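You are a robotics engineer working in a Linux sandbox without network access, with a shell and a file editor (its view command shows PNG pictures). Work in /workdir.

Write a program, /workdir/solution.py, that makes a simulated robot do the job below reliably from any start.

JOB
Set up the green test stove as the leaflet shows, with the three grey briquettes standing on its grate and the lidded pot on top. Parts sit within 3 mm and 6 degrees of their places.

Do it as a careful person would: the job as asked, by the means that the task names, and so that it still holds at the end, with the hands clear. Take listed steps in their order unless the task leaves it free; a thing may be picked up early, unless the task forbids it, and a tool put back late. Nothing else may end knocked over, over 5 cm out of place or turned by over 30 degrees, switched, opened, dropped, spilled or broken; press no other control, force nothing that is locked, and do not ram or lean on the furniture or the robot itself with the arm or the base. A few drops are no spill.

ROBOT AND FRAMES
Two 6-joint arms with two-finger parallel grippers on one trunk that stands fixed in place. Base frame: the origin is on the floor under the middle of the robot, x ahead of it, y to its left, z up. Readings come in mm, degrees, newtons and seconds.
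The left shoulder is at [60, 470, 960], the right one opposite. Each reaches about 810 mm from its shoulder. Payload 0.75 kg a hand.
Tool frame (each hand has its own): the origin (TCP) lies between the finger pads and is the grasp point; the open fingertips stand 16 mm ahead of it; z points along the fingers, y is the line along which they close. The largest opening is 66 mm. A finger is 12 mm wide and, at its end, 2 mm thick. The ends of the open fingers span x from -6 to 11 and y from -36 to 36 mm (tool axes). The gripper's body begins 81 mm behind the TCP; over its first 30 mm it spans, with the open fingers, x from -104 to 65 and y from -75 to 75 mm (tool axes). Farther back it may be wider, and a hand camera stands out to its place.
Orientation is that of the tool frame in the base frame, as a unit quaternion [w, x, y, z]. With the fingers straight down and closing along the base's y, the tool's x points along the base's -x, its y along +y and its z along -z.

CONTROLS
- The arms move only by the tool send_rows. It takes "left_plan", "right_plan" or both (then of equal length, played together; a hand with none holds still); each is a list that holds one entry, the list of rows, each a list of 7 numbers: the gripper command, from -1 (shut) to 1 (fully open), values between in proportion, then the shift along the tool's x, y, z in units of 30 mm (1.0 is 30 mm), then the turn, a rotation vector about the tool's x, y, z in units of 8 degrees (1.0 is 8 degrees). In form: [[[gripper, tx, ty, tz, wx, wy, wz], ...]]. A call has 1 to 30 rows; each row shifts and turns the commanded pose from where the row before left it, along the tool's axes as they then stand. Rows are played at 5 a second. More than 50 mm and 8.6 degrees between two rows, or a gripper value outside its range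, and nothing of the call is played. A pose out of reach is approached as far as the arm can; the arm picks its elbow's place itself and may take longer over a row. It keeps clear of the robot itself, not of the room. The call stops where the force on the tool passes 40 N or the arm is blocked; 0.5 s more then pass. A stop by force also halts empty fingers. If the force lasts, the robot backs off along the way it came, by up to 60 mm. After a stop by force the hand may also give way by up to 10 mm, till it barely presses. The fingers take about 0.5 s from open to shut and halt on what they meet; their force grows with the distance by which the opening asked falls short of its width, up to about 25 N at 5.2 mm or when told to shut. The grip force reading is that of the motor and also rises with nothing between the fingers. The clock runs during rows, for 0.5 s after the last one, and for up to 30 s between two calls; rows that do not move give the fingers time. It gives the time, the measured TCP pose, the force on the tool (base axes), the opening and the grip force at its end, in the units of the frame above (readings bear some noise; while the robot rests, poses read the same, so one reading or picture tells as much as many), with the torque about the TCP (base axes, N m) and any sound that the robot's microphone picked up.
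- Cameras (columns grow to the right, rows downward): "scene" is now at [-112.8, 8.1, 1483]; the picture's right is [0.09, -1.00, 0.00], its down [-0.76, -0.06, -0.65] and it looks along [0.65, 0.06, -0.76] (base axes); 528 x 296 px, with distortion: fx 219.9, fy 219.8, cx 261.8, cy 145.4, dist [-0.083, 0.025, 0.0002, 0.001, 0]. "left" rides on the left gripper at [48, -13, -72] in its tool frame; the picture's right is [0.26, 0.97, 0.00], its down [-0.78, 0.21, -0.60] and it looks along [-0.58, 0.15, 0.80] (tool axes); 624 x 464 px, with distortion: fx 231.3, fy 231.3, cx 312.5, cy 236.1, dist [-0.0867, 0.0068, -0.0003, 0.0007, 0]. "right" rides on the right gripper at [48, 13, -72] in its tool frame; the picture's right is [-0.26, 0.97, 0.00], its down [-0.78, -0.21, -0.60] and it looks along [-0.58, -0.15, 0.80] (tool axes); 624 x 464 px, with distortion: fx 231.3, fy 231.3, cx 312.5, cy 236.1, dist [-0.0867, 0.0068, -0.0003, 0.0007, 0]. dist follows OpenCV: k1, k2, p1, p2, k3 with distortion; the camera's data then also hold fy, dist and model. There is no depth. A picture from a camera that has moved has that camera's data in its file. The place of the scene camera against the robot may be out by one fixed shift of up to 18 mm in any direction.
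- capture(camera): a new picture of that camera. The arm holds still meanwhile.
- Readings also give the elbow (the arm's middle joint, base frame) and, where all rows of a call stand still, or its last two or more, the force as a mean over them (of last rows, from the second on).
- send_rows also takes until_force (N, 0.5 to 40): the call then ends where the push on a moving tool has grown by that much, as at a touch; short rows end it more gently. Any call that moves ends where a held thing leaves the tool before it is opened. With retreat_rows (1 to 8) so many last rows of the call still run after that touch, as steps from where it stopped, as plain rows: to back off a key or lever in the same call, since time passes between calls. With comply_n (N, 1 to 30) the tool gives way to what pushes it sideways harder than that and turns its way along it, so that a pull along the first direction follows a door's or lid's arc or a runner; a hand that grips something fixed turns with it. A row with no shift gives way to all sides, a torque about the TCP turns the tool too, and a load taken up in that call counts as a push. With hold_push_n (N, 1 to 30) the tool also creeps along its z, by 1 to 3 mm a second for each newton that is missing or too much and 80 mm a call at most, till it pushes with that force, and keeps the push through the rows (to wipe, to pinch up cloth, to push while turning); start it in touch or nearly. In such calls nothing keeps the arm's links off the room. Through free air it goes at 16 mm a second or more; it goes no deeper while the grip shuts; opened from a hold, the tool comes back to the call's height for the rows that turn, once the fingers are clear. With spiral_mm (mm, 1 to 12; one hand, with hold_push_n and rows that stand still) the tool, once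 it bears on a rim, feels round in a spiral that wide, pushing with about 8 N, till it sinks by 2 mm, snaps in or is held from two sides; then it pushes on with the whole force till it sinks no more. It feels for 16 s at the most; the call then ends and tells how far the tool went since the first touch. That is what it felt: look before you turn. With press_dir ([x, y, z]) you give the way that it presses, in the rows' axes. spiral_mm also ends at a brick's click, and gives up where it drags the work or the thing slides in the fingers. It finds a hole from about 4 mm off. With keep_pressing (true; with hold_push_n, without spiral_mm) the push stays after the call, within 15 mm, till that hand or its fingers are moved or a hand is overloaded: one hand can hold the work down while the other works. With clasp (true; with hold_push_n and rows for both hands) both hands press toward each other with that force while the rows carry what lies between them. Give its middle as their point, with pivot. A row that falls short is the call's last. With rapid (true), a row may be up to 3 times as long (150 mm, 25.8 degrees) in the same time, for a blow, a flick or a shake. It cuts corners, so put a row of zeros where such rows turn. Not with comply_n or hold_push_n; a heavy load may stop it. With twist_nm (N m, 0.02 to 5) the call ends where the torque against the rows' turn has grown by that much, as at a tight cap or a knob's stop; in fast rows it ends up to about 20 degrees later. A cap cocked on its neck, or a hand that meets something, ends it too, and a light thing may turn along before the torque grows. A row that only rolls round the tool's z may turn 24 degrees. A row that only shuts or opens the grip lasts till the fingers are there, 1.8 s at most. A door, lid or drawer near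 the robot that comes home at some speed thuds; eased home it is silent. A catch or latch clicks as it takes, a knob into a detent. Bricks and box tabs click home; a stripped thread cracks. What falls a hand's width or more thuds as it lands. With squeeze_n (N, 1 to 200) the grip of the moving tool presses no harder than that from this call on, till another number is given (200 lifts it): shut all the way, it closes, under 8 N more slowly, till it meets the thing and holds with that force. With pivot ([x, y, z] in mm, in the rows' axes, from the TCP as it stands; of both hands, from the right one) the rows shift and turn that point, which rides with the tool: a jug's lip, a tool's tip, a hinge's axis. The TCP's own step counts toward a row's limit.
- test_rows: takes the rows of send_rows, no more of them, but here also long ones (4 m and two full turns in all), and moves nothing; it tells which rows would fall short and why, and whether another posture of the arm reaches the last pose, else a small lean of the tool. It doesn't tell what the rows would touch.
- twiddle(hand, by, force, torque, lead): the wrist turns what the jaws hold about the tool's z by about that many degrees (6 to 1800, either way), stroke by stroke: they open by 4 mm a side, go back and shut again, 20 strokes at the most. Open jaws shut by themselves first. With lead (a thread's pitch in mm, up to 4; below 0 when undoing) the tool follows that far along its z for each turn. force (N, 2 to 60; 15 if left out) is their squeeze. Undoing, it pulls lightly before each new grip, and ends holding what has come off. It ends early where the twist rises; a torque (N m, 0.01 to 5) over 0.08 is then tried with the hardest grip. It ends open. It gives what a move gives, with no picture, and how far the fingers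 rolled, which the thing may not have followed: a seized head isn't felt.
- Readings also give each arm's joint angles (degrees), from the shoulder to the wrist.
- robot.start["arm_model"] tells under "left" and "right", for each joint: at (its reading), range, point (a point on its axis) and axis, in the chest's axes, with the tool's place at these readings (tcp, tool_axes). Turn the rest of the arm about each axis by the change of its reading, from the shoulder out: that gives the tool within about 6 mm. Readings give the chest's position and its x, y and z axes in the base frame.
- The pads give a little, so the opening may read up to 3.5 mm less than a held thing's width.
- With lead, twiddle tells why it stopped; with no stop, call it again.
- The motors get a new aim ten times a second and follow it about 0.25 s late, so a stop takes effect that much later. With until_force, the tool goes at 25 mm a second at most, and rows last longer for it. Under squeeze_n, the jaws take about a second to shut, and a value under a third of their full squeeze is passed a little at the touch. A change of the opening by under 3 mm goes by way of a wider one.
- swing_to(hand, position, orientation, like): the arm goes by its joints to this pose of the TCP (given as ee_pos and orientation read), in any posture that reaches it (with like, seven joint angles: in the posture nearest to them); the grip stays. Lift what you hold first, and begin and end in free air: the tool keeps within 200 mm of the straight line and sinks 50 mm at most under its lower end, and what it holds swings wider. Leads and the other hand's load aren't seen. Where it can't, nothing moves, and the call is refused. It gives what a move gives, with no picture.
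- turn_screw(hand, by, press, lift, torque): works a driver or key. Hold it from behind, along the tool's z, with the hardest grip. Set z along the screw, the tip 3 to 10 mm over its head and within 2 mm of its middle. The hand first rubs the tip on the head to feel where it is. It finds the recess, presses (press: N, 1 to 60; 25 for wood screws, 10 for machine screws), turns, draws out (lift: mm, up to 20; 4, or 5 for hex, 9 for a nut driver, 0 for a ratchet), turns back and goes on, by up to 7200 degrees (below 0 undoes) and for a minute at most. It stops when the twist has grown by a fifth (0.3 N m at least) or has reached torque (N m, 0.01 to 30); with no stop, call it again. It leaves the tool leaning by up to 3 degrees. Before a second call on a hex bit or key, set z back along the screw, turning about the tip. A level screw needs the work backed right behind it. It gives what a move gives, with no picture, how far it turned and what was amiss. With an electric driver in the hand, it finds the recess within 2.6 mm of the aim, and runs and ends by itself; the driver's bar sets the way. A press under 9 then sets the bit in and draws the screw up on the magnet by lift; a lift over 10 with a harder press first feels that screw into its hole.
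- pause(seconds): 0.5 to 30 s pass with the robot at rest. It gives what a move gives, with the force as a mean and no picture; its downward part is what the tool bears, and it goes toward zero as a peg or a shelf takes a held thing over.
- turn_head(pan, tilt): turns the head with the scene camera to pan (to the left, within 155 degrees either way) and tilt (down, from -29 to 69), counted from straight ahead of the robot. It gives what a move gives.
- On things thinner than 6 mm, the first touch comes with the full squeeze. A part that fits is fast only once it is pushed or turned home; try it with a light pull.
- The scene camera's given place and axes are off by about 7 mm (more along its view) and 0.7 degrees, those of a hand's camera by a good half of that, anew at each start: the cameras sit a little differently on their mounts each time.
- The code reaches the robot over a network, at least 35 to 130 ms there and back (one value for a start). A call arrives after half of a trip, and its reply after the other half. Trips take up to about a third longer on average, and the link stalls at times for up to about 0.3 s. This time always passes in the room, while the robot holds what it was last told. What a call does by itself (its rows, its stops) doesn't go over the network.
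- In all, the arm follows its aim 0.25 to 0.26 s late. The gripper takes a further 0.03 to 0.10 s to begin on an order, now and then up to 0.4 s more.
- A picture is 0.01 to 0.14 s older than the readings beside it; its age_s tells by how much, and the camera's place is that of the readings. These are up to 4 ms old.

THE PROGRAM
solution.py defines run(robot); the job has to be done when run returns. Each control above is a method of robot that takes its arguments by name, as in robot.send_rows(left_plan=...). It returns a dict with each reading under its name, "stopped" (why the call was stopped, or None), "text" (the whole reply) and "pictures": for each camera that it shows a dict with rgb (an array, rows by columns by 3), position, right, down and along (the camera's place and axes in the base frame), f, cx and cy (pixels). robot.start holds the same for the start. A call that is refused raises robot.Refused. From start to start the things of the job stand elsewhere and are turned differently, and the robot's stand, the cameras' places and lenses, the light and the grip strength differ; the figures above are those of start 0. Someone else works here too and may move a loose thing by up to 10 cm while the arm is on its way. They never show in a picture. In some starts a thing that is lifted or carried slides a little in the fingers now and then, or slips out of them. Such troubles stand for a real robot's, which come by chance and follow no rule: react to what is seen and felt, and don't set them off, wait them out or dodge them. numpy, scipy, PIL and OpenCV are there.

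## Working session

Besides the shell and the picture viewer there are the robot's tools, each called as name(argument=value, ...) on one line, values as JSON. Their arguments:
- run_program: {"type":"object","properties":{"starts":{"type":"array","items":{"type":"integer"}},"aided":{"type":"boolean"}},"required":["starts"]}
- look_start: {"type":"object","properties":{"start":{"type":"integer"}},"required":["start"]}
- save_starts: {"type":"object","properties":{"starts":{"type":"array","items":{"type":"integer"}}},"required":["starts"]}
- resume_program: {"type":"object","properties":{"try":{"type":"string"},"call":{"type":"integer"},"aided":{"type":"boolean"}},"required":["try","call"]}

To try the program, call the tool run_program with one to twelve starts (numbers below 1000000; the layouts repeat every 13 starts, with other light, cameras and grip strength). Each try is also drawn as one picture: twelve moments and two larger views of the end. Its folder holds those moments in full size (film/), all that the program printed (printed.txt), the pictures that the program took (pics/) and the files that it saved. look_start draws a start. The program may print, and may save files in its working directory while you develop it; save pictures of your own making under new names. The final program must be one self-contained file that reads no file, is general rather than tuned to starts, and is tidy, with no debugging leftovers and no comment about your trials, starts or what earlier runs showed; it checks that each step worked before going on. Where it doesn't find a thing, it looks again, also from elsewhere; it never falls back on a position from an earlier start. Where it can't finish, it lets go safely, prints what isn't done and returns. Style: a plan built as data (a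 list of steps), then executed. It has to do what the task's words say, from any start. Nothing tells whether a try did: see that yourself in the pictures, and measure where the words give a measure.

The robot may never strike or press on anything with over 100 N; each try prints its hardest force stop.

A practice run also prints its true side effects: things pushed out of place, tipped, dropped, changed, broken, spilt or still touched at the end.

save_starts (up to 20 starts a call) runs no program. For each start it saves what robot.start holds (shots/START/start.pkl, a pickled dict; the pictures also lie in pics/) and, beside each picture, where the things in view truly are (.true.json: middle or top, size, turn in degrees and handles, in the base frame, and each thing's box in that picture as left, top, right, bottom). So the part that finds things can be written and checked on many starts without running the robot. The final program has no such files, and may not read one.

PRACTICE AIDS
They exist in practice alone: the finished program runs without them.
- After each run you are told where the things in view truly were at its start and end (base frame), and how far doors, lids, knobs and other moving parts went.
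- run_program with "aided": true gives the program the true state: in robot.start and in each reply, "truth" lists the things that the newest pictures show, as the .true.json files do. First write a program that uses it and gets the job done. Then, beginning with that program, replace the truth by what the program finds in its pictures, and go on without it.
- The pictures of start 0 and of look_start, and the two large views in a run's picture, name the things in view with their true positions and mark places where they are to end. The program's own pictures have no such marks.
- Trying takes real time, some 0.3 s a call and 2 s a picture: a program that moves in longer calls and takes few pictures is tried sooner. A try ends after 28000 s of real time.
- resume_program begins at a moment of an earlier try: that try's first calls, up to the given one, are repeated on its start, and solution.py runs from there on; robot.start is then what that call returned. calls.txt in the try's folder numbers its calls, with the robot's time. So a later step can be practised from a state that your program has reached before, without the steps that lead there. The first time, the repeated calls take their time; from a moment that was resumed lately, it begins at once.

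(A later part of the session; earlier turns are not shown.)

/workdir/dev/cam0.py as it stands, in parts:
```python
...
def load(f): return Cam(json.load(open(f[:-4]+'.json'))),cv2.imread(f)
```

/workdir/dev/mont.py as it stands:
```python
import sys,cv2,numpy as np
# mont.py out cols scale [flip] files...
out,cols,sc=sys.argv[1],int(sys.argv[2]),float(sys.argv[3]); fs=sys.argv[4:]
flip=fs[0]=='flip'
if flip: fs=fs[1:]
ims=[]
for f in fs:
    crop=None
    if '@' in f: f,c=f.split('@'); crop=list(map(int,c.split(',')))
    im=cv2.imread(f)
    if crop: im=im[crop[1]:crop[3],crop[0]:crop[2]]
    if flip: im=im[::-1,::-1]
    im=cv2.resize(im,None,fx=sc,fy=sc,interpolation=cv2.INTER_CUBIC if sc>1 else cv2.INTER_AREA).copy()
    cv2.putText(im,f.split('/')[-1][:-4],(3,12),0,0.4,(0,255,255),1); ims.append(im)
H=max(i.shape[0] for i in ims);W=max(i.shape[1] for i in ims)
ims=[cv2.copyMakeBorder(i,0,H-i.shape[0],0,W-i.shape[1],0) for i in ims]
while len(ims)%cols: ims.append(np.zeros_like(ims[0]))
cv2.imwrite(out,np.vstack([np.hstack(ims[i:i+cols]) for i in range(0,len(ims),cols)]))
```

run_program(starts=[0], aided=true)

```text
start 0: the program ran to its end; ended at 101 s after 99 calls; force stops 0; side effects: none; picture: runs/004_start0/film.png
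truly, at the start (base frame, mm): silver ash pan middle [356.0, -276.0, 764.0], turned -71.0 degrees; black grate middle [460.0, 277.0, 774.0], turned -84.0 degrees; grey test briquette middle [315.0, -77.0, 783.0], turned -48.0 degrees; grey test briquette middle [488.0, -237.0, 783.0], turned -95.0 degrees; grey test briquette middle [478.0, -309.0, 783.0], turned -4.0 degrees; clay fire ring middle [480.0, -114.0, 787.0], turned -103.0 degrees; black pot rest middle [350.0, 305.0, 770.0], turned -124.0 degrees; black pot rest middle [286.0, 317.0, 770.0], turned -10.0 degrees; black pot rest middle [313.0, 144.0, 770.0], turned 102.0 degrees; silver test pot middle [638.0, 344.0, 780.0], turned 84.0 degrees; silver pot lid middle [653.0, -114.0, 768.0], turned -86.0 degrees; green stove body middle [450.0, 100.0, 785.0], turned -45.0 degrees; pink serving spoon middle [647.0, 37.0, 757.0], turned 166.0 degrees
truly, at the end (base frame, mm): silver ash pan middle [383.0, -262.0, 764.0], turned -74.0 degrees; black grate middle [460.0, 277.0, 774.0], turned -84.0 degrees; grey test briquette middle [315.0, -77.0, 783.0], turned -48.0 degrees; grey test briquette middle [488.0, -237.0, 783.0], turned -95.0 degrees; grey test briquette middle [478.0, -309.0, 783.0], turned -4.0 degrees; clay fire ring middle [450.0, -130.0, 787.0], turned -125.0 degrees; black pot rest middle [350.0, 305.0, 770.0], turned -124.0 degrees; black pot rest middle [286.0, 317.0, 770.0], turned -10.0 degrees; black pot rest middle [313.0, 144.0, 770.0], turned 102.0 degrees; silver test pot middle [638.0, 344.0, 780.0], turned 84.0 degrees; silver pot lid middle [653.0, -114.0, 768.0], turned -86.0 degrees; stove leaflet middle [424.0, 565.0, 883.0], turned -90.0 degrees; green stove body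 middle [450.0, 100.0, 785.0], turned -45.0 degrees
0, 111.1, -0.7, 78.1, 33.5] None []
right cmd [ 337.3 -272.8  852. ] err [-0.3 -5.4 -1. ] [-0.7 -0.1 -0.8] F [-11.3, -8.3, -0.2] J [34.9, 24.8, 0.0, 101.1, -0.3, 79.6, 0.9] None []
right cmd [ 293.6 -303.4  822.8] err [ 0.4 -5.3 -6.3] [-1.9  1.   0. ] F [11.0, 4.5, -5.6] J [35.3, 1.7, 0.0, 143.7, -2.8, 21.6, 2.6] None []
right cmd [ 364.5 -338.3  828.4] err [-2.2 -2.6 -0.4] [-0.7  0.1 -0.5] F [-13.2, -3.1, 0.5] J [17.4, 12.1, 0.0, 124.0, 13.3, 45.3, -101.5] None []
right cmd [ 364.5 -338.3  920. ] err [ -2.9  -3.6 -12.5] [-1.2  1.5 -0.2] F [0.0, -1.3, -10.1] J [17.4, 3.0, 0.0, 117.5, 10.5, 62.2, -97.5] None []
right cmd [ 452.9 -120.   920. ] err [-1.8 -9.4 -9.4] [-0.8  0.4  1.9] F [-9.8, -9.0, -0.4] J [41.9, 63.3, 0.0, 16.0, -2.4, 121.5, -6.0] None []
right cmd [ 452.9 -120.   896.1] err [ -1.9  -9.8 -25.4] [-1.9  1.3  1.8] F [25.2, 21.0, -1.3] J [41.9, 62.8, 0.0, 25.0, -2.4, 114.4, -5.5] None []
right cmd [ 413.1 -159.8  858.6] err [ -2.9 -10.6 -18.2] [-1.7  1.6  1.7] F [10.7, 10.5, -5.1] J [39.6, 21.5, 0.0, 106.9, 3.8, 34.1, -9.9] None []
right cmd [ 413.1 -159.8  920. ] err [ -4.2 -12.3 -23.1] [-1.7  1.4  1.7] F [0.2, -0.3, -8.9] J [39.6, 15.2, 0.0, 104.1, 2.9, 43.0, -9.0] None []
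right cmd [ 273.8 -103.5  920. ] err [ -0.4 -15.4 -18.5] [-1.7  0.4  1.4] F [4.5, 6.8, -6.1] J [60.1, 11.6, 0.0, 106.8, -3.5, 53.6, 15.5] None []
right cmd [ 273.8 -103.5  833.1] err [  0.7 -13.   -1.3] [-0.3 -0.6  1.4] F [2.2, 3.0, 6.0] J [60.2, 18.8, 0.0, 112.2, -4.7, 39.4, 17.1] None []
right cmd [ 273.8 -103.5  920. ] err [ -2.6 -17.6 -22.4] [-2.2  0.5  1.2] F [1.0, -1.2, -9.6] J [60.3, 11.8, 0.0, 107.4, -3.9, 53.4, 16.1] None []
right cmd [355.7  -3.7 920. ] err [ -8.5 -15.4  -9.3] [-1.4 -0.1  1.7] F [-9.0, -11.8, 1.4] J [56.7, 20.4, 0.0, 98.3, 4.6, 27.8, -8.7] None []
right cmd [355.7  -3.7 800.2] err [ -4.8 -11.2  -2.7] [-0.6 -0.5  1.8] F [0.8, 4.3, 5.0] J [56.5, 33.9, 0.0, 101.7, 14.3, 10.1, -18.9] None []
right cmd [355.7  -3.7 950. ] err [ -7.7 -15.4 -29.2] [-2.5  0.8  1.6] F [-0.1, -1.7, -10.2] J [56.6, 20.1, 0.0, 96.0, 4.4, 31.7, -8.3] None []
right cmd [ 603.8 -148.5  950. ] err [-4.9 -2.6 -6.5] [-0.2  0.4  1.7] F [-23.1, -12.6, -4.0] J [28.2, 42.8, 0.0, 50.1, 8.5, 64.1, -20.6] None []
right cmd [ 603.8 -148.5  806. ] err [-0.1 -2.1  2.6] [ 0.3 -0.4  1.5] F [6.3, 4.4, 9.2] J [28.0, 51.0, 0.0, 61.2, 11.1, 44.0, -24.9] None []
right cmd [ 320 -300 1050] err [  6.6 -11.1 -10.7] [-0.3  0.1  1.9] F [12.6, 6.3, 2.5] J [31.0, -8.8, 0.0, 103.9, -0.3, 85.3, 29.1] None []
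```

```bash
cd /workdir; P=runs/004_start0/pics; F=($(ls $P/*left.png | tail -n +2)); python3 dev/mont.py pics/m.png 3 1.7 flip $(for i in 0 1 2 3 4 5 6 7 8; do echo ${F[$i]}@160,80,470,370; done)
```

```text
(no output)
```

View /workdir/pics/m.png

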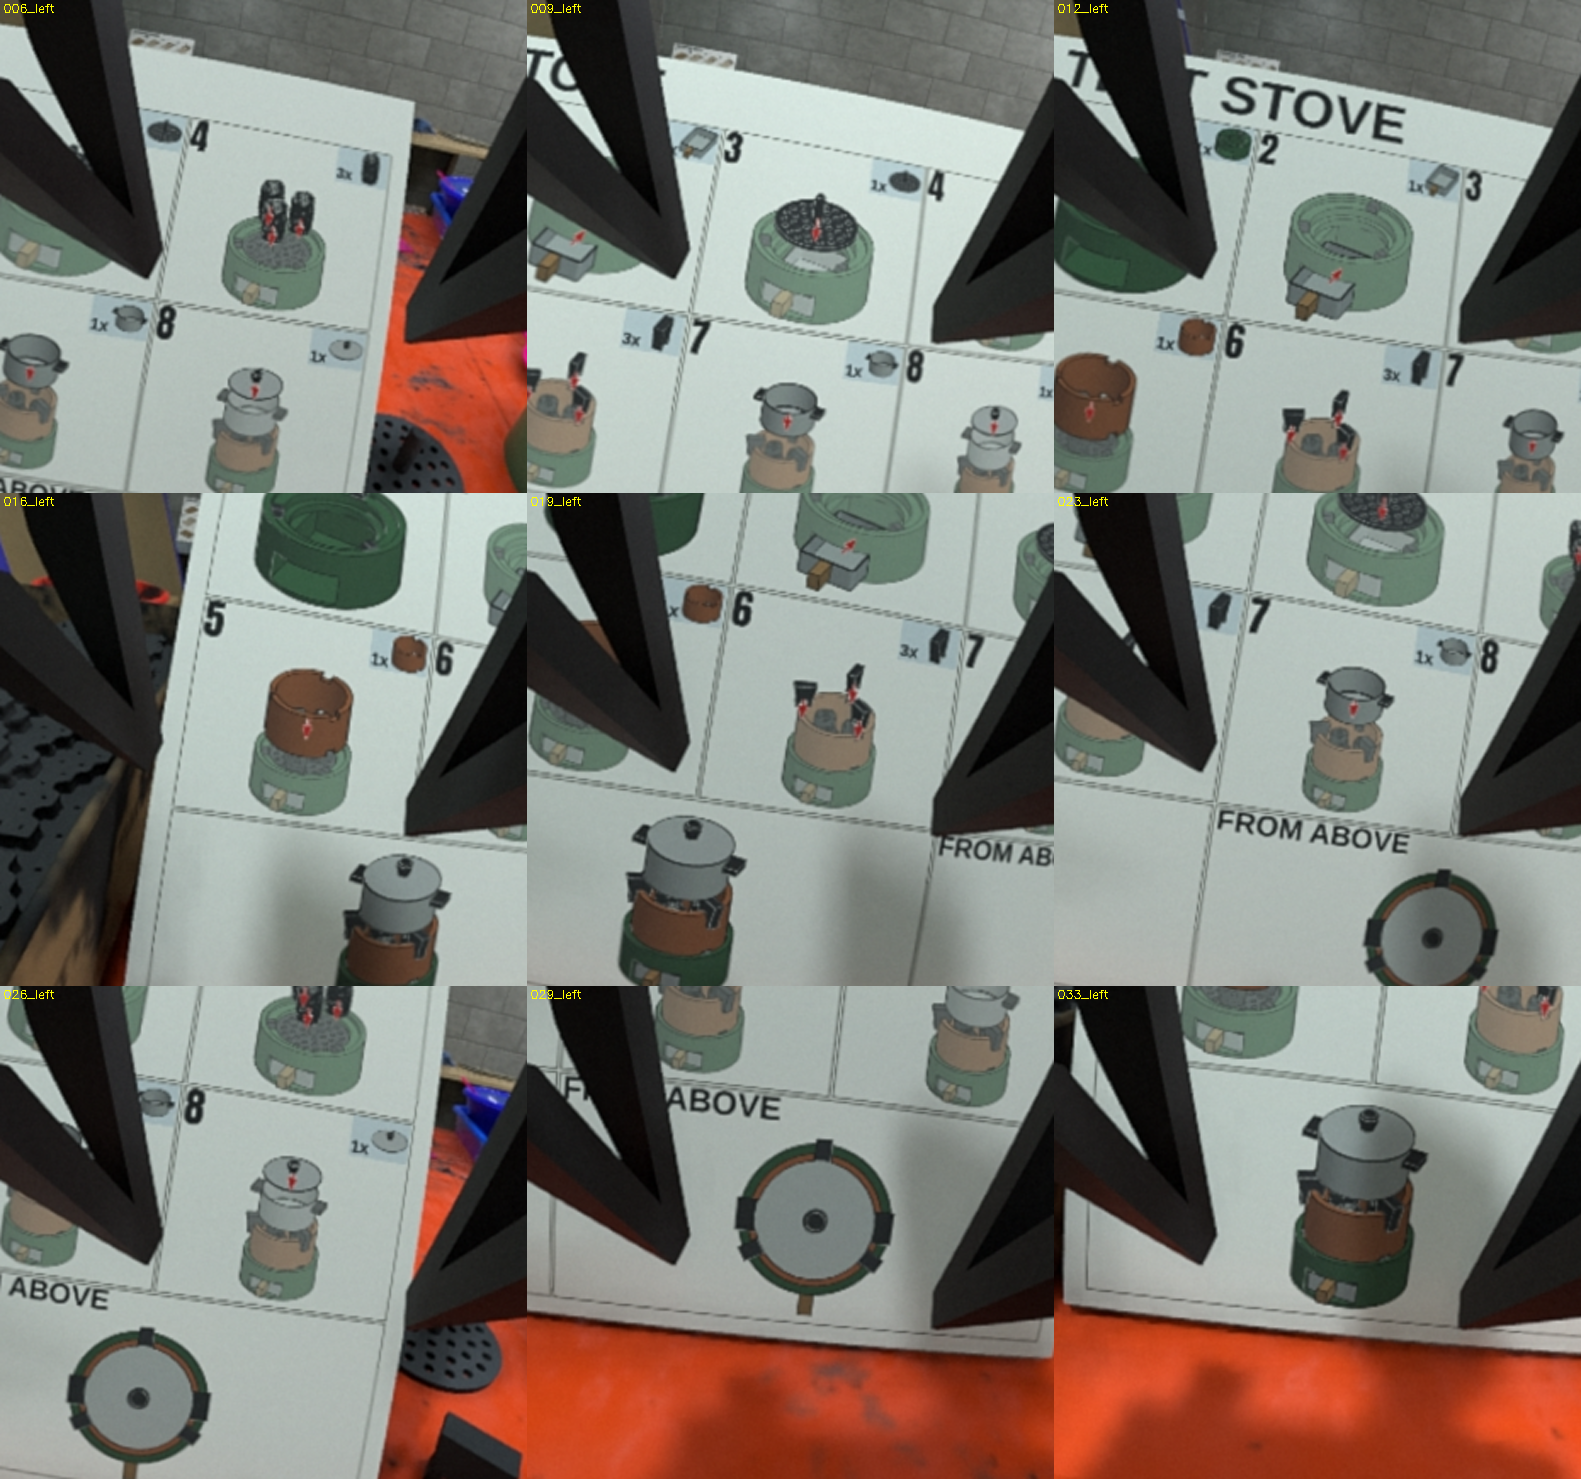

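```bash
cd /workdir; P=runs/004_start0/pics; F=($(ls $P/*left.png | tail -n +11)); python3 dev/mont.py pics/m.png 3 2.1 flip $(for i in 0 1 2 3 4 5 6 7 8; do echo ${F[$i]}@190,110,440,340; done); ls $P/*right.png
```

```text
runs/004_start0/pics/000_right.png
runs/004_start0/pics/078_right.png
runs/004_start0/pics/082_right.png
runs/004_start0/pics/085_right.png
runs/004_start0/pics/091_right.png
runs/004_start0/pics/095_right.png
runs/004_start0/pics/101_right.png
runs/004_start0/pics/106_right.png
runs/004_start0/pics/112_right.png
```

View /workdir/pics/m.png

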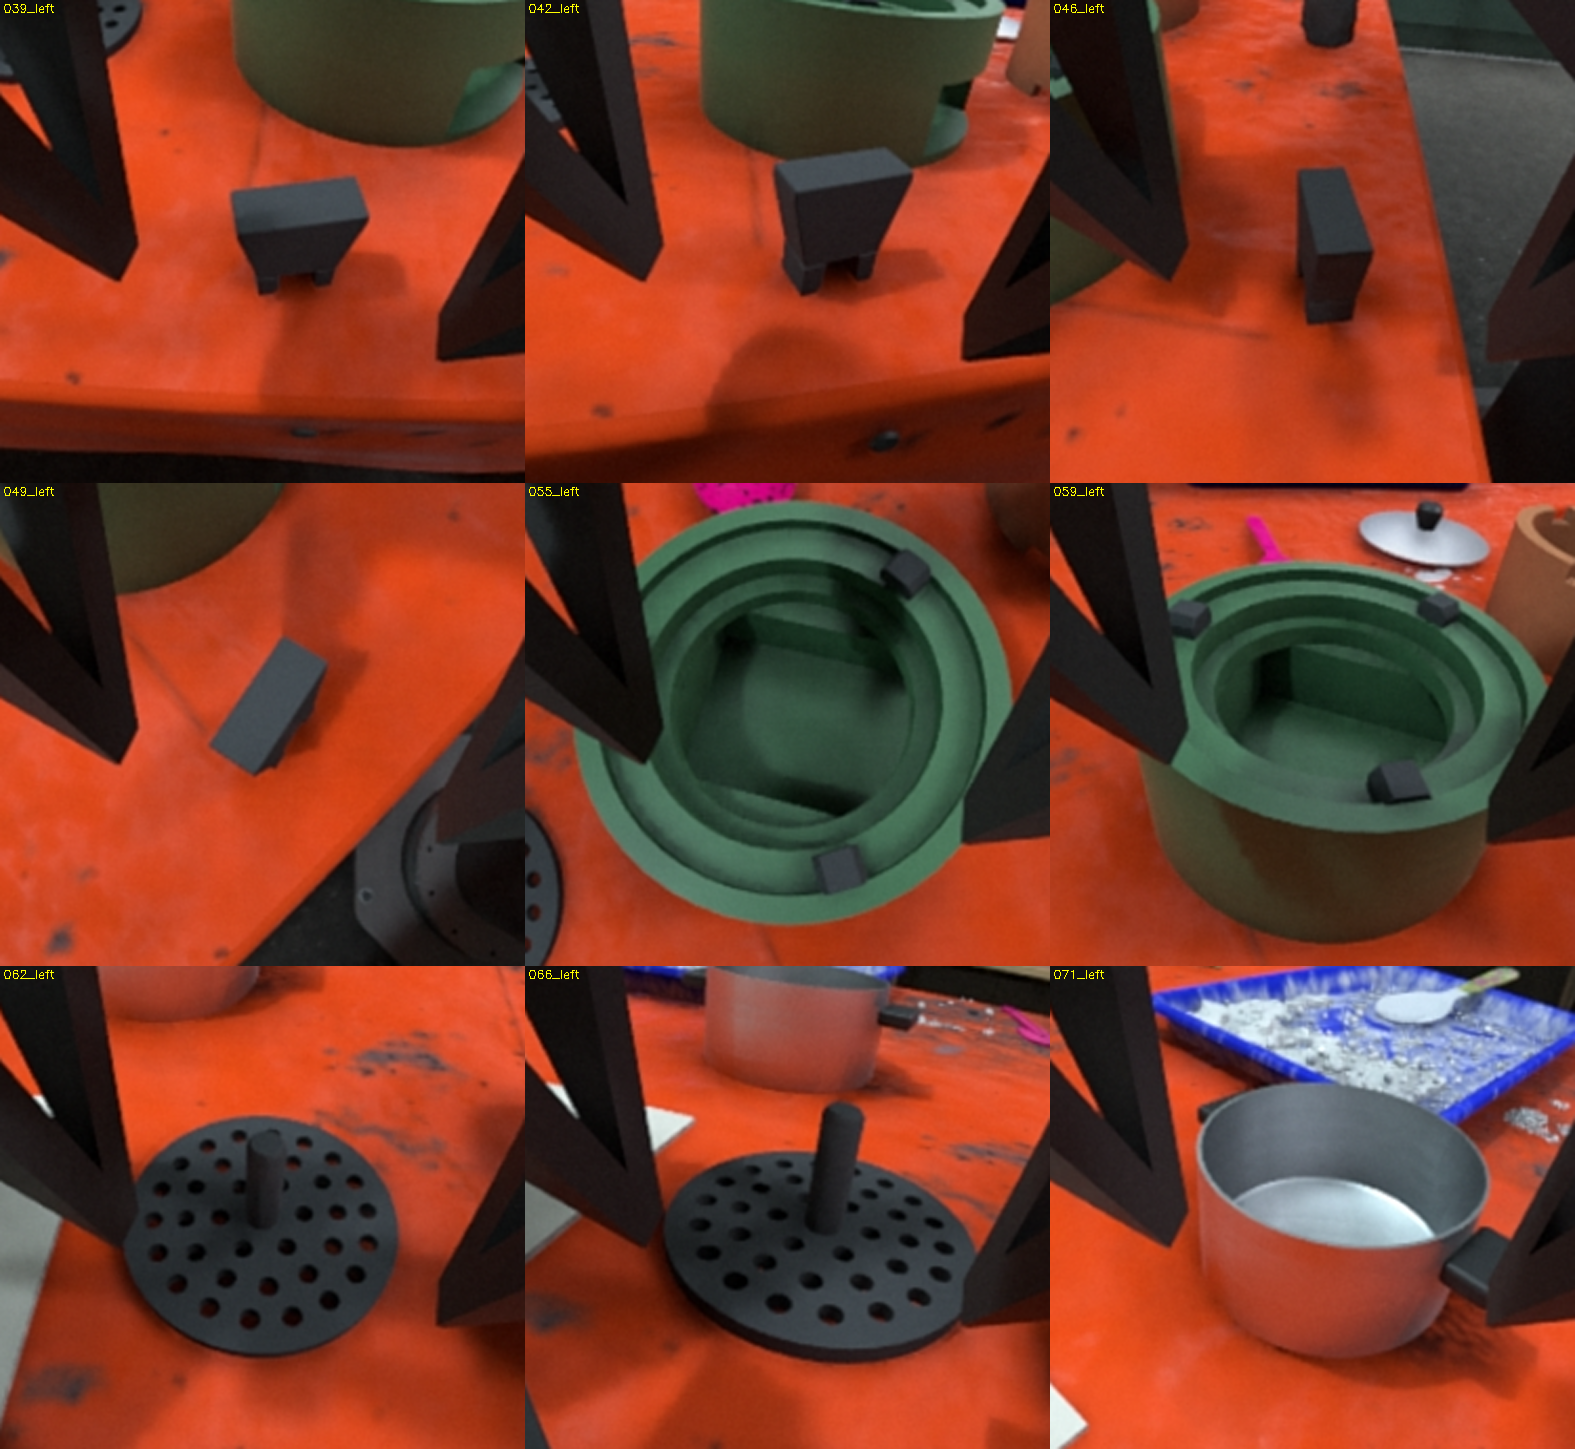

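```bash
cd /workdir; P=runs/004_start0/pics; F=($(ls $P/*right.png | tail -n +2)); python3 dev/mont.py pics/m.png 4 1.5 flip $(for i in 0 1 2 3 4 5 6 7; do echo ${F[$i]}@180,100,450,370; done); python3 dev/mont.py pics/m2.png 2 1.5 $P/*scene.png; grep -n "^left" runs/004_start0/printed.txt | cut -c1-140 | awk 'NR%3==0'
```

```text
3:left cmd [355.8 424.7 985.1] err [-6.9 -0.7 -1. ] [-0.8  0.3 -0.2] F [-9.6, -1.1, -3.1] J [5.1, -28.4, 0.0, 136.9, 8.5, 42.4, -14.8] None 
6:left cmd [327.  739.1 905.3] err [-1.2 -8.6 -4.3] [-2.  -0.  -0.1] F [-5.8, -10.0, 1.8] J [-57.5, 6.9, 0.0, 117.5, 31.4, 53.6, -90.8] None
9:left cmd [327.  424.1 905.3] err [-0.4 -0.4 -0.2] [-1.1  1.2  0.3] F [10.3, -0.1, -1.4] J [6.5, -21.6, 0.0, 147.0, 8.8, 31.1, -14.5] None 
12:left cmd [260 500 880] err [ 1.3 -0.1 -1.2] [-1.   0.1  0.4] F [11.9, 3.1, -4.5] J [-14.1, -23.2, 0.0, 151.0, 8.3, 44.0, -34.2] None []
15:left cmd [267.1 160.2 805.1] err [ 0.7  1.7 -4.3] [0.9 0.3 0.6] F [6.0, -11.6, -6.1] J [61.6, 15.9, 0.0, 128.2, -28.6, 22.4, 57.3] None [
18:left cmd [300.8 147.3 920. ] err [ -1.1   1.7 -12.9] [1.3 0.9 0.1] F [0.0, 0.2, -7.8] J [54.4, 31.3, 0.0, 78.1, -2.3, 97.2, -5.3] None []
21:left cmd [387.  142.  865.3] err [-1.2  0.3 -9.2] [1.3 1.4 0.1] F [10.4, -11.5, -4.6] J [45.1, 21.8, 0.0, 101.7, 0.1, 43.4, 0.2] None []
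24:left cmd [400 200 950] err [-0.2  2.1 -6.7] [0.6 0.7 0.5] F [-2.5, 3.3, -6.2] J [40.3, 12.2, 0.0, 97.3, -4.9, 62.5, 27.6] None []
27:left cmd [ 200  300 1050] err [ 5.1 -2.3  0.3] [-0.  -0.1  0.5] F [7.7, -8.1, 3.6] J [49.8, -25.4, 0.0, 116.7, 0.0, 88.7, 5.3] None []
```

View /workdir/pics/m.png

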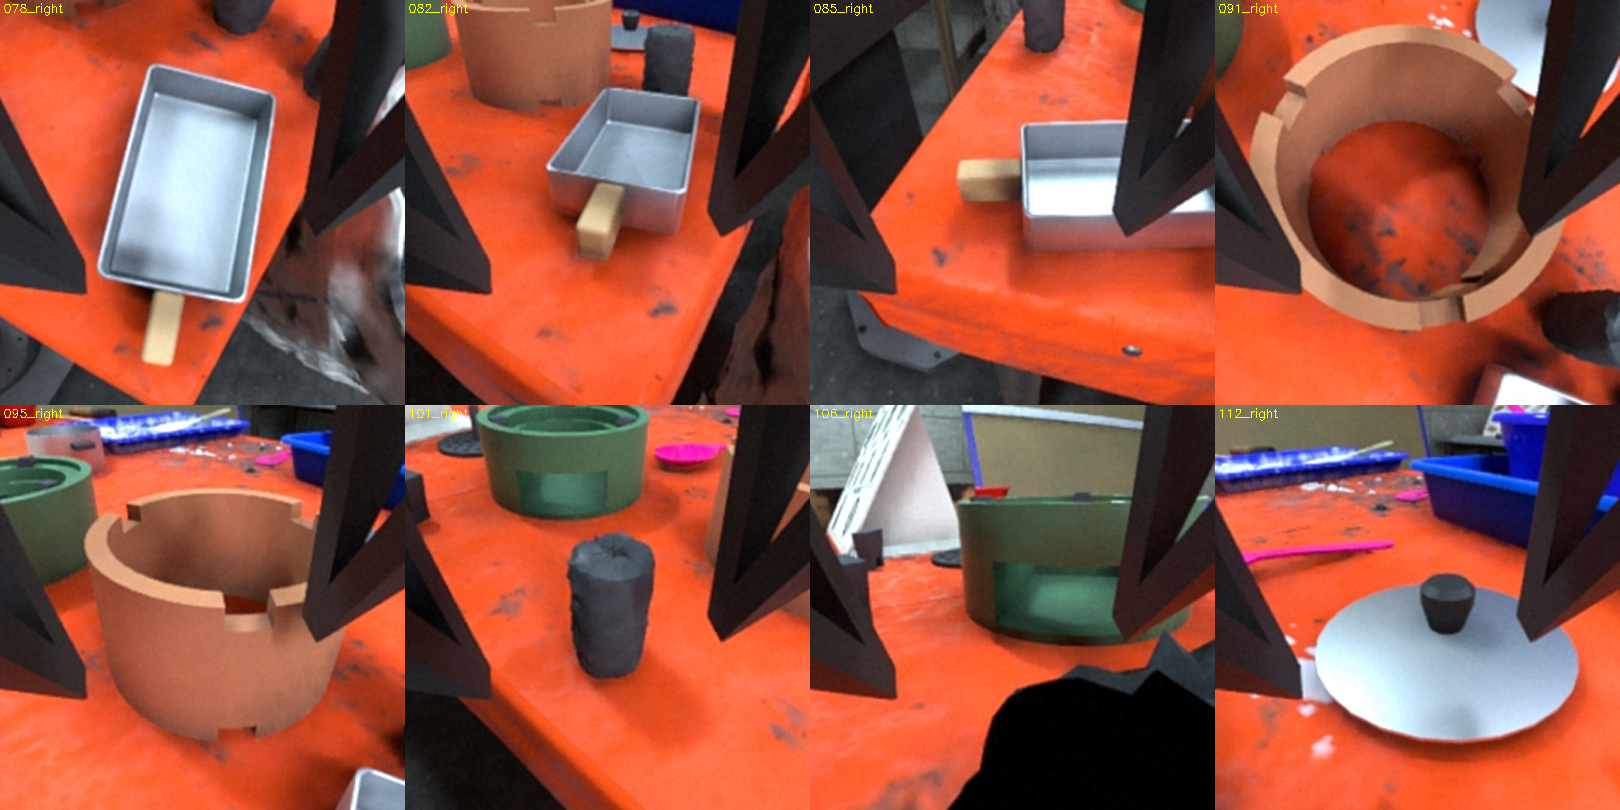

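```bash
cd /workdir; python3 - <<'E'
import pickle
L=pickle.load(open('runs/004_start0/log.pkl','rb'))
for r in L:
    if 'tag' in r:
        T=r['truth']
        print(r['tag'],[(t['name'].split()[-1],t['centre'],t['yaw']) for t in T if t['name'].split()[-1] in('pan','ring','leaflet')])
    else: print(r['t'],r['right_ee_pos'],end=' ')
print(type(L[-1]['truth']), [t for t in L[-1]['truth'] if 'leaf' in t['name']], L[-1]['pictures']['scene'].keys())
E
ls runs/004_start0/film
```

```text
5.3 [308.4, -737.6, 1072.4] p4 [('pan', [356.0, -276.0, 764.0], -71.0), ('ring', [480.0, -114.0, 787.0], -103.0), ('leaflet', [424.0, 565.0, 883.0], -90.0)]
7.6 [308.4, -737.6, 1072.4] p3 [('pan', [356.0, -276.0, 764.0], -71.0), ('ring', [480.0, -114.0, 787.0], -103.0), ('leaflet', [424.0, 565.0, 883.0], -90.0)]
9.8 [308.5, -737.5, 1072.4] p2 [('pan', [356.0, -276.0, 764.0], -71.0), ('ring', [480.0, -114.0, 787.0], -103.0), ('leaflet', [424.0, 565.0, 883.0], -90.0)]
12.3 [308.5, -737.5, 1072.3] p5 [('pan', [356.0, -276.0, 764.0], -71.0), ('ring', [480.0, -114.0, 787.0], -103.0), ('leaflet', [424.0, 565.0, 883.0], -90.0)]
14.6 [308.6, -737.5, 1072.3] p6 [('pan', [356.0, -276.0, 764.0], -71.0), ('ring', [480.0, -114.0, 787.0], -103.0), ('leaflet', [424.0, 565.0, 883.0], -90.0)]
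16.8 [308.6, -737.5, 1072.3] p7 [('pan', [356.0, -276.0, 764.0], -71.0), ('ring', [480.0, -114.0, 787.0], -103.0), ('leaflet', [424.0, 565.0, 883.0], -90.0)]
19.1 [308.6, -737.5, 1072.3] p8 [('pan', [356.0, -276.0, 764.0], -71.0), ('ring', [480.0, -114.0, 787.0], -103.0), ('leaflet', [424.0, 565.0, 883.0], -90.0)]
21.4 [308.6, -737.5, 1072.3] above [('pan', [356.0, -276.0, 764.0], -71.0), ('ring', [480.0, -114.0, 787.0], -103.0), ('leaflet', [424.0, 565.0, 883.0], -90.0)]
24.2 [308.7, -737.5, 1072.3] fin [('pan', [356.0, -276.0, 764.0], -71.0), ('ring', [480.0, -114.0, 787.0], -103.0), ('leaflet', [424.0, 565.0, 883.0], -90.0)]
30.2 [308.7, -737.5, 1072.3] rest [('pan', [356.0, -276.0, 764.0], -71.0), ('ring', [480.0, -114.0, 787.0], -103.0), ('leaflet', [424.0, 565.0, 883.0], -90.0)]
32.8 [308.7, -737.5, 1072.3] rest [('pan', [356.0, -276.0, 764.0], -71.0), ('ring', [480.0, -114.0, 787.0], -103.0), ('leaflet', [424.0, 565.0, 883.0], -90.0)]
36.6 [308.7, -737.5, 1072.3] rest [('pan', [356.0, -276.0, 764.0], -71.0), ('ring', [480.0, -114.0, 787.0], -103.0), ('leaflet', [424.0, 565.0, 883.0], -90.0)]
39.9 [308.7, -737.5, 1072.3] rest [('pan', [356.0, -276.0, 764.0], -71.0), ('ring', [480.0, -114.0, 787.0], -103.0), ('leaflet', [424.0, 565.0, 883.0], -90.0)]
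44.5 [308.7, -737.5, 1072.3] stove [('pan', [356.0, -276.0, 764.0], -71.0), ('ring', [480.0, -114.0, 787.0], -103.0)]
47.1 [308.7, -737.5, 1072.3] stove [('pan', [356.0, -276.0, 764.0], -71.0), ('ring', [480.0, -114.0, 787.0], -103.0), ('leaflet', [424.0, 565.0, 883.0], -90.0)]
49.8 [308.7, -737.5, 1072.3] grate [('pan', [356.0, -276.0, 764.0], -71.0), ('ring', [480.0, -114.0, 787.0], -103.0), ('leaflet', [424.0, 565.0, 883.0], -90.0)]
52.3 [308.7, -737.5, 1072.3] grate [('pan', [356.0, -276.0, 764.0], -71.0), ('ring', [480.0, -114.0, 787.0], -103.0), ('leaflet', [424.0, 565.0, 883.0], -90.0)]
56.6 [308.7, -737.6, 1072.3] pot [('pan', [356.0, -276.0, 764.0], -71.0), ('ring', [480.0, -114.0, 787.0], -103.0), ('leaflet', [424.0, 565.0, 883.0], -90.0)]
66.2 [337.8, -277.5, 849.9] pan [('pan', [356.0, -276.0, 764.0], -71.0), ('ring', [480.0, -114.0, 787.0], -103.0), ('leaflet', [424.0, 565.0, 883.0], -90.0)]
69.0 [293.0, -308.8, 816.1] pan [('pan', [383.0, -262.0, 764.0], -74.0), ('ring', [480.0, -114.0, 787.0], -103.0), ('leaflet', [424.0, 565.0, 883.0], -90.0)]
72.9 [363.3, -341.1, 827.9] pan [('pan', [383.0, -262.0, 764.0], -74.0), ('ring', [480.0, -114.0, 787.0], -103.0), ('leaflet', [424.0, 565.0, 883.0], -90.0)]
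78.5 [450.1, -130.6, 869.3] ring [('pan', [383.0, -262.0, 764.0], -74.0), ('ring', [480.0, -114.0, 787.0], -103.0), ('leaflet', [424.0, 565.0, 883.0], -90.0)]
81.3 [410.2, -171.0, 840.1] ring [('pan', [383.0, -262.0, 764.0], -74.0), ('ring', [480.0, -114.0, 787.0], -103.0), ('leaflet', [424.0, 565.0, 883.0], -90.0)]
85.9 [274.2, -116.3, 830.3] briq [('pan', [383.0, -262.0, 764.0], -74.0), ('ring', [480.0, -114.0, 787.0], -103.0), ('leaflet', [424.0, 565.0, 883.0], -90.0)]
90.7 [351.2, -15.0, 795.9] door [('pan', [383.0, -262.0, 764.0], -74.0), ('ring', [480.0, -114.0, 787.0], -103.0), ('leaflet', [424.0, 565.0, 883.0], -90.0)]
96.9 [604.0, -150.7, 808.3] lid [('pan', [383.0, -262.0, 764.0], -74.0), ('ring', [479.0, -115.0, 787.0], -104.0)]
 [('pan', [383.0, -262.0, 764.0], -74.0), ('ring', [450.0, -130.0, 787.0], -125.0), ('leaflet', [424.0, 565.0, 883.0], -90.0)]
<class 'list'> [{'name': 'stove leaflet', 'centre': [424.0, 565.0, 883.0], 'size': [420.0, 193.0, 265.0], 'yaw': -90.0, 'tilt': 0, 'foot_top_z': [750.0, 1015.0]}] dict_keys(['position', 'right', 'down', 'along', 'f', 'cx', 'cy', 'fy', 'dist', 'model', 'age_s', 'rgb'])
00_0s.png
01_11s.png
02_17s.png
03_29s.png
04_41s.png
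05_51s.png
06_57s.png
07_69s.png
08_80s.png
09_92s.png
10_100s.png
11_101s.png
```

View /workdir/pics/m2.png

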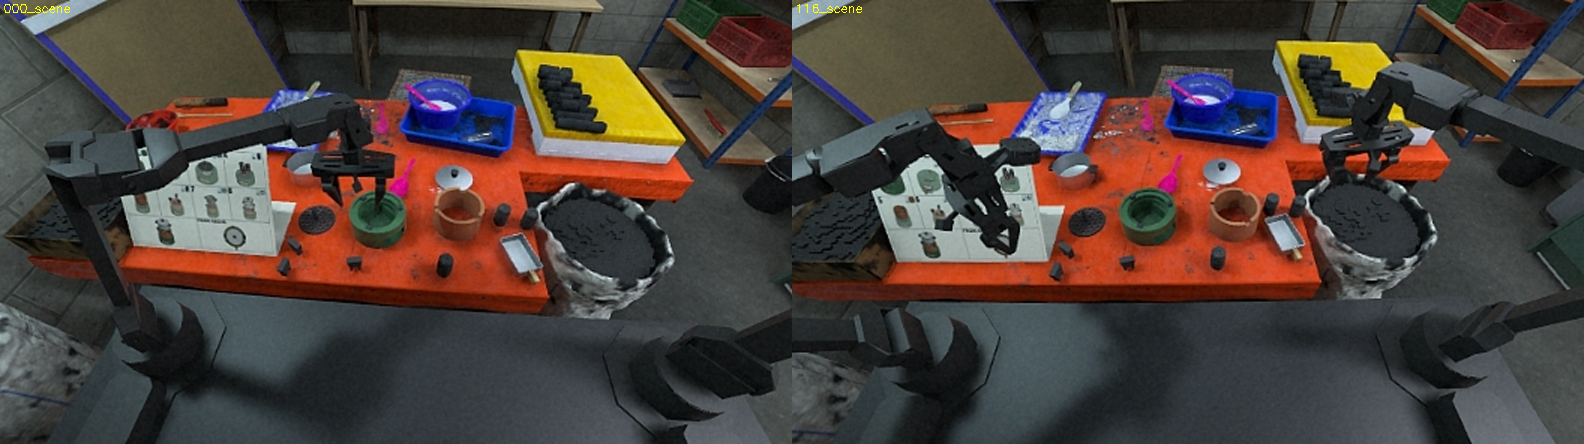

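```bash
cd /workdir
cat > dev/p1_geom.py <<'E'
import math

import cv2
import numpy as np
from scipy.spatial.transform import Rotation

TABLE_Z = 750.0


# ---------------------------------------------------------------- rigid poses

def rot(axis, degrees):
    return Rotation.from_euler(axis, degrees, degrees=True).as_matrix()


def pose(p=(0, 0, 0), R=None):
    T = np.eye(4)
    T[:3, 3] = p
    if R is not None:
        T[:3, :3] = R
    return T


def flat(x, y, z, yaw=0.0):
    return pose((x, y, z), rot("z", yaw))


def inv(T):
    return pose(-T[:3, :3].T @ T[:3, 3], T[:3, :3].T)


def apply(T, points):
    return np.asarray(points, float) @ T[:3, :3].T + T[:3, 3]


def shifted(T, d):
    return pose(T[:3, 3] + d, T[:3, :3])


def nudged(T, twist):
    """T moved by twist (mm, degrees), in the outer axes and about its own origin."""
    return pose(T[:3, 3] + twist[:3], Rotation.from_rotvec(twist[3:], degrees=True).as_matrix() @ T[:3, :3])


def gap(A, B):
    """The twist that takes A to B."""
    turn = Rotation.from_matrix(B[:3, :3] @ A[:3, :3].T).as_rotvec(degrees=True)
    return np.r_[B[:3, 3] - A[:3, 3], turn]


def yaw_of(T):
    return math.degrees(math.atan2(T[1, 0] - T[0, 1], T[0, 0] + T[1, 1]))


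def tilt_of(T):
    return math.degrees(math.acos(min(1.0, T[2, 2])))


def wrap(angle, period=360.0):
    return (angle + period / 2) % period - period / 2


def norm(v):
    return float(np.linalg.norm(v))


def unit(v):
    return v / np.maximum(np.linalg.norm(v, axis=-1, keepdims=True), 1e-9)


# ---------------------------------------------------------------- meshes

def sweep(rings, colours, closed):
    """Quads (corners, colour) that join a row of equal polygons."""
    rings = np.asarray(rings, float)
    n, m = rings.shape[:2]
    colours = np.broadcast_to(np.asarray(colours, float), (m, 3))
    quads = [([rings[i, j], rings[(i + 1) % n, j], rings[(i + 1) % n, (j + 1) % m], rings[i, (j + 1) % m]], colours[j])
             for i in range(n if closed else n - 1) for j in range(m)]
    if not closed:
        for cap in (rings[0], rings[-1, ::-1]):
            quads += [([cap[0], cap[j], cap[j + 1], cap[min(j + 2, m - 1)]], colours[0]) for j in range(1, m - 1, 2)]
    return quads


def lathe(profile, colours, arc=None, step=7.5):
    """A profile of (radius, height), anticlockwise, turned about z: fully or through an arc."""
    angles = np.arange(0, 360, step) if arc is None else np.linspace(*arc, int(np.ceil((arc[1] - arc[0]) / step)) + 1)
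    rings = [[(r * math.cos(a), r * math.sin(a), z) for r, z in profile] for a in np.radians(angles)]
    return sweep(rings, colours, arc is None)


def prism(profile, y0, y1, colours, T=np.eye(4)):
    """A convex profile of (x, z), anticlockwise, drawn out from y0 to y1."""
    return sweep([apply(T, [(x, y, z) for x, z in profile]) for y in (y0, y1)], colours, False)


def block(x0, x1, y0, y1, z0, z1, colours, T=np.eye(4)):
    return prism([(x0, z0), (x1, z0), (x1, z1), (x0, z1)], y0, y1, colours, T)


class Mesh:
    """Coloured quads, with the edges that two of them share."""

    def __init__(self, *solids):
        quads, edges = [], []
        for solid in solids:
            sides = {}
            for corners, colour in solid:
                c = np.array(corners)
                if norm(np.cross(c[2] - c[0], c[3] - c[1])) < 1e-6:
                    continue
                for k in range(4):
                    ends = frozenset(tuple(np.round(c[i], 3)) for i in (k, (k + 1) % 4))
                    if len(ends) == 2:
                        sides.setdefault(ends, []).append((len(quads), k))
                quads.append((c, colour))
            edges += [(*s[0], s[1][0]) for s in sides.values() if len(s) == 2]
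        self.quads = np.array([q for q, _ in quads])
        self.colours = np.array([c for _, c in quads])
        self.normals = unit(np.cross(self.quads[:, 2] - self.quads[:, 0], self.quads[:, 3] - self.quads[:, 1]))
        self.face, self.corner, self.other = np.array(edges).T
        self.ends = np.stack([self.quads[self.face, self.corner], self.quads[self.face, (self.corner + 1) % 4]], 1)
        self.crease = (self.normals[self.face] * self.normals[self.other]).sum(1) < 0.8

    def outline(self, eye, spacing):
        """Points on the creases and contours that face an eye, with their directions."""
        sight = eye - self.ends.mean(1)
        a, b = ((self.normals[f] * sight).sum(1) > 0 for f in (self.face, self.other))
        shown = np.flatnonzero((a != b) | (self.crease & a))
        run = self.ends[shown, 1] - self.ends[shown, 0]
        reached = np.r_[0, np.cumsum(np.linalg.norm(run, axis=1))]
        marks = np.arange(spacing / 2, reached[-1], spacing)
        k = np.searchsorted(reached, marks) - 1
        part = (marks - reached[k]) / (reached[k + 1] - reached[k])
        self.picked = (shown[k], part)
        return self.ends[shown[k], 0] + run[k] * part[:, None], unit(run[k])


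def cast(quads, rays):
    """For rays (x, y, 1) from the origin: the nearest quad that each meets (or -1), and its depth."""
    index = np.flatnonzero(quads[:, :, 2].min(1) > 5)
    corners = quads[index, :, :2] / quads[index, :, 2:]
    low, high = corners.min(1), corners.max(1)
    near = (high >= rays.min(0)).all(1) & (low <= rays.max(0)).all(1)
    index, corners, low, high = index[near], corners[near], low[near], high[near]
    r, q = np.nonzero((rays[:, :1] >= low[:, 0]) & (rays[:, :1] <= high[:, 0])
                      & (rays[:, 1:] >= low[:, 1]) & (rays[:, 1:] <= high[:, 1]))
    a = corners[q] - rays[r, None]
    b = np.roll(a, -1, 1)
    side = a[..., 0] * b[..., 1] - a[..., 1] * b[..., 0]
    within = (side >= -1e-12).all(1) | (side <= 1e-12).all(1)
    r, q = r[within], index[q[within]]
    n = np.cross(quads[q, 2] - quads[q, 0], quads[q, 3] - quads[q, 1])
    z = (n * quads[q, 0]).sum(1) / ((n[:, :2] * rays[r]).sum(1) + n[:, 2] + 1e-12)
    order = np.argsort(-z)
    face, depth = np.full(len(rays), -1), np.full(len(rays), np.inf)
    face[r[order]], depth[r[order]] = q[order], z[order]
    return face, depth
E
python3 - <<'E'
import cv2,numpy as np
P='runs/004_start0/pics/'
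def s(f,ox,oy,sc,x0,y0,x1,y1,pts):
    im=cv2.imread(P+f)[y0:y1,x0:x1][::-1,::-1,::-1]
    for n,(x,y) in pts.items():
        x=int((x-ox)/sc);y=int((y-oy)/sc); print(f[:3],n,im[y-1:y+2,x-1:x+2].reshape(-1,3).mean(0).round())
A=(2.1,190,110,440,340);B=(1.5,180,100,450,370)
s('042_left.png',525,0,*A,dict(table=(650,330),top=(840,172),side=(840,220),stovewall=(800,80),finger=(600,200)))
s('059_left.png',1050,483,*A,dict(rim=(1330,818),seat=(1330,780),wall=(1250,860),inwall=(1340,605),floor=(1350,740),key=(1400,775)))
s('071_left.png',1050,966,*A,dict(out=(1300,1300),inn=(1340,1130),bot=(1330,1215),handle=(1480,1255)))
s('062_left.png',0,966,*A,dict(g=(330,1225),post=(262,1190)))
s('095_right.png',0,405,*B,dict(table=(60,760),top=(150,585),out=(170,670),inn=(220,540)))
s('078_right.png',0,0,*B,dict(bot=(190,170),wall=(250,170),wood=(163,330)))
s('082_right.png',405,0,*B,dict(out=(650,210),wood=(595,240)))
s('101_right.png',405,405,*B,dict(top=(610,550),side=(610,620)))
s('112_right.png',1215,405,*B,dict(lid=(1400,670),lid2=(1520,690),knob=(1447,610),ktop=(1447,582)))
E
```

```text
042 table [223.  74.  31.]
042 top [72. 80. 85.]
042 side [34. 27. 29.]
042 stovewall [58. 56. 36.]
042 finger [39. 31. 31.]
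059 rim [ 76. 103.  89.]
059 seat [ 76. 103.  89.]
059 wall [60. 45. 27.]
059 inwall [23. 49. 32.]
059 floor [48. 78. 59.]
059 key [59. 65. 71.]
071 out [176.  66.  43.]
071 inn [ 98. 108. 116.]
071 bot [173. 194. 205.]
071 handle [48. 54. 57.]
062 g [50. 57. 61.]
062 post [28. 27. 29.]
095 table [254. 112.  65.]
095 top [237. 174. 134.]
095 out [189. 104.  78.]
095 inn [158.  92.  69.]
078 bot [215. 247. 254.]
078 wall [143. 174. 193.]
078 wood [227. 203. 162.]
082 out [136.  76.  73.]
082 wood [158. 107.  76.]
101 top [60. 68. 78.]
101 side [57. 58. 65.]
112 lid [195. 225. 245.]
112 lid2 [179. 202. 230.]
112 knob [33. 32. 35.]
112 ktop [58. 65. 74.]
```

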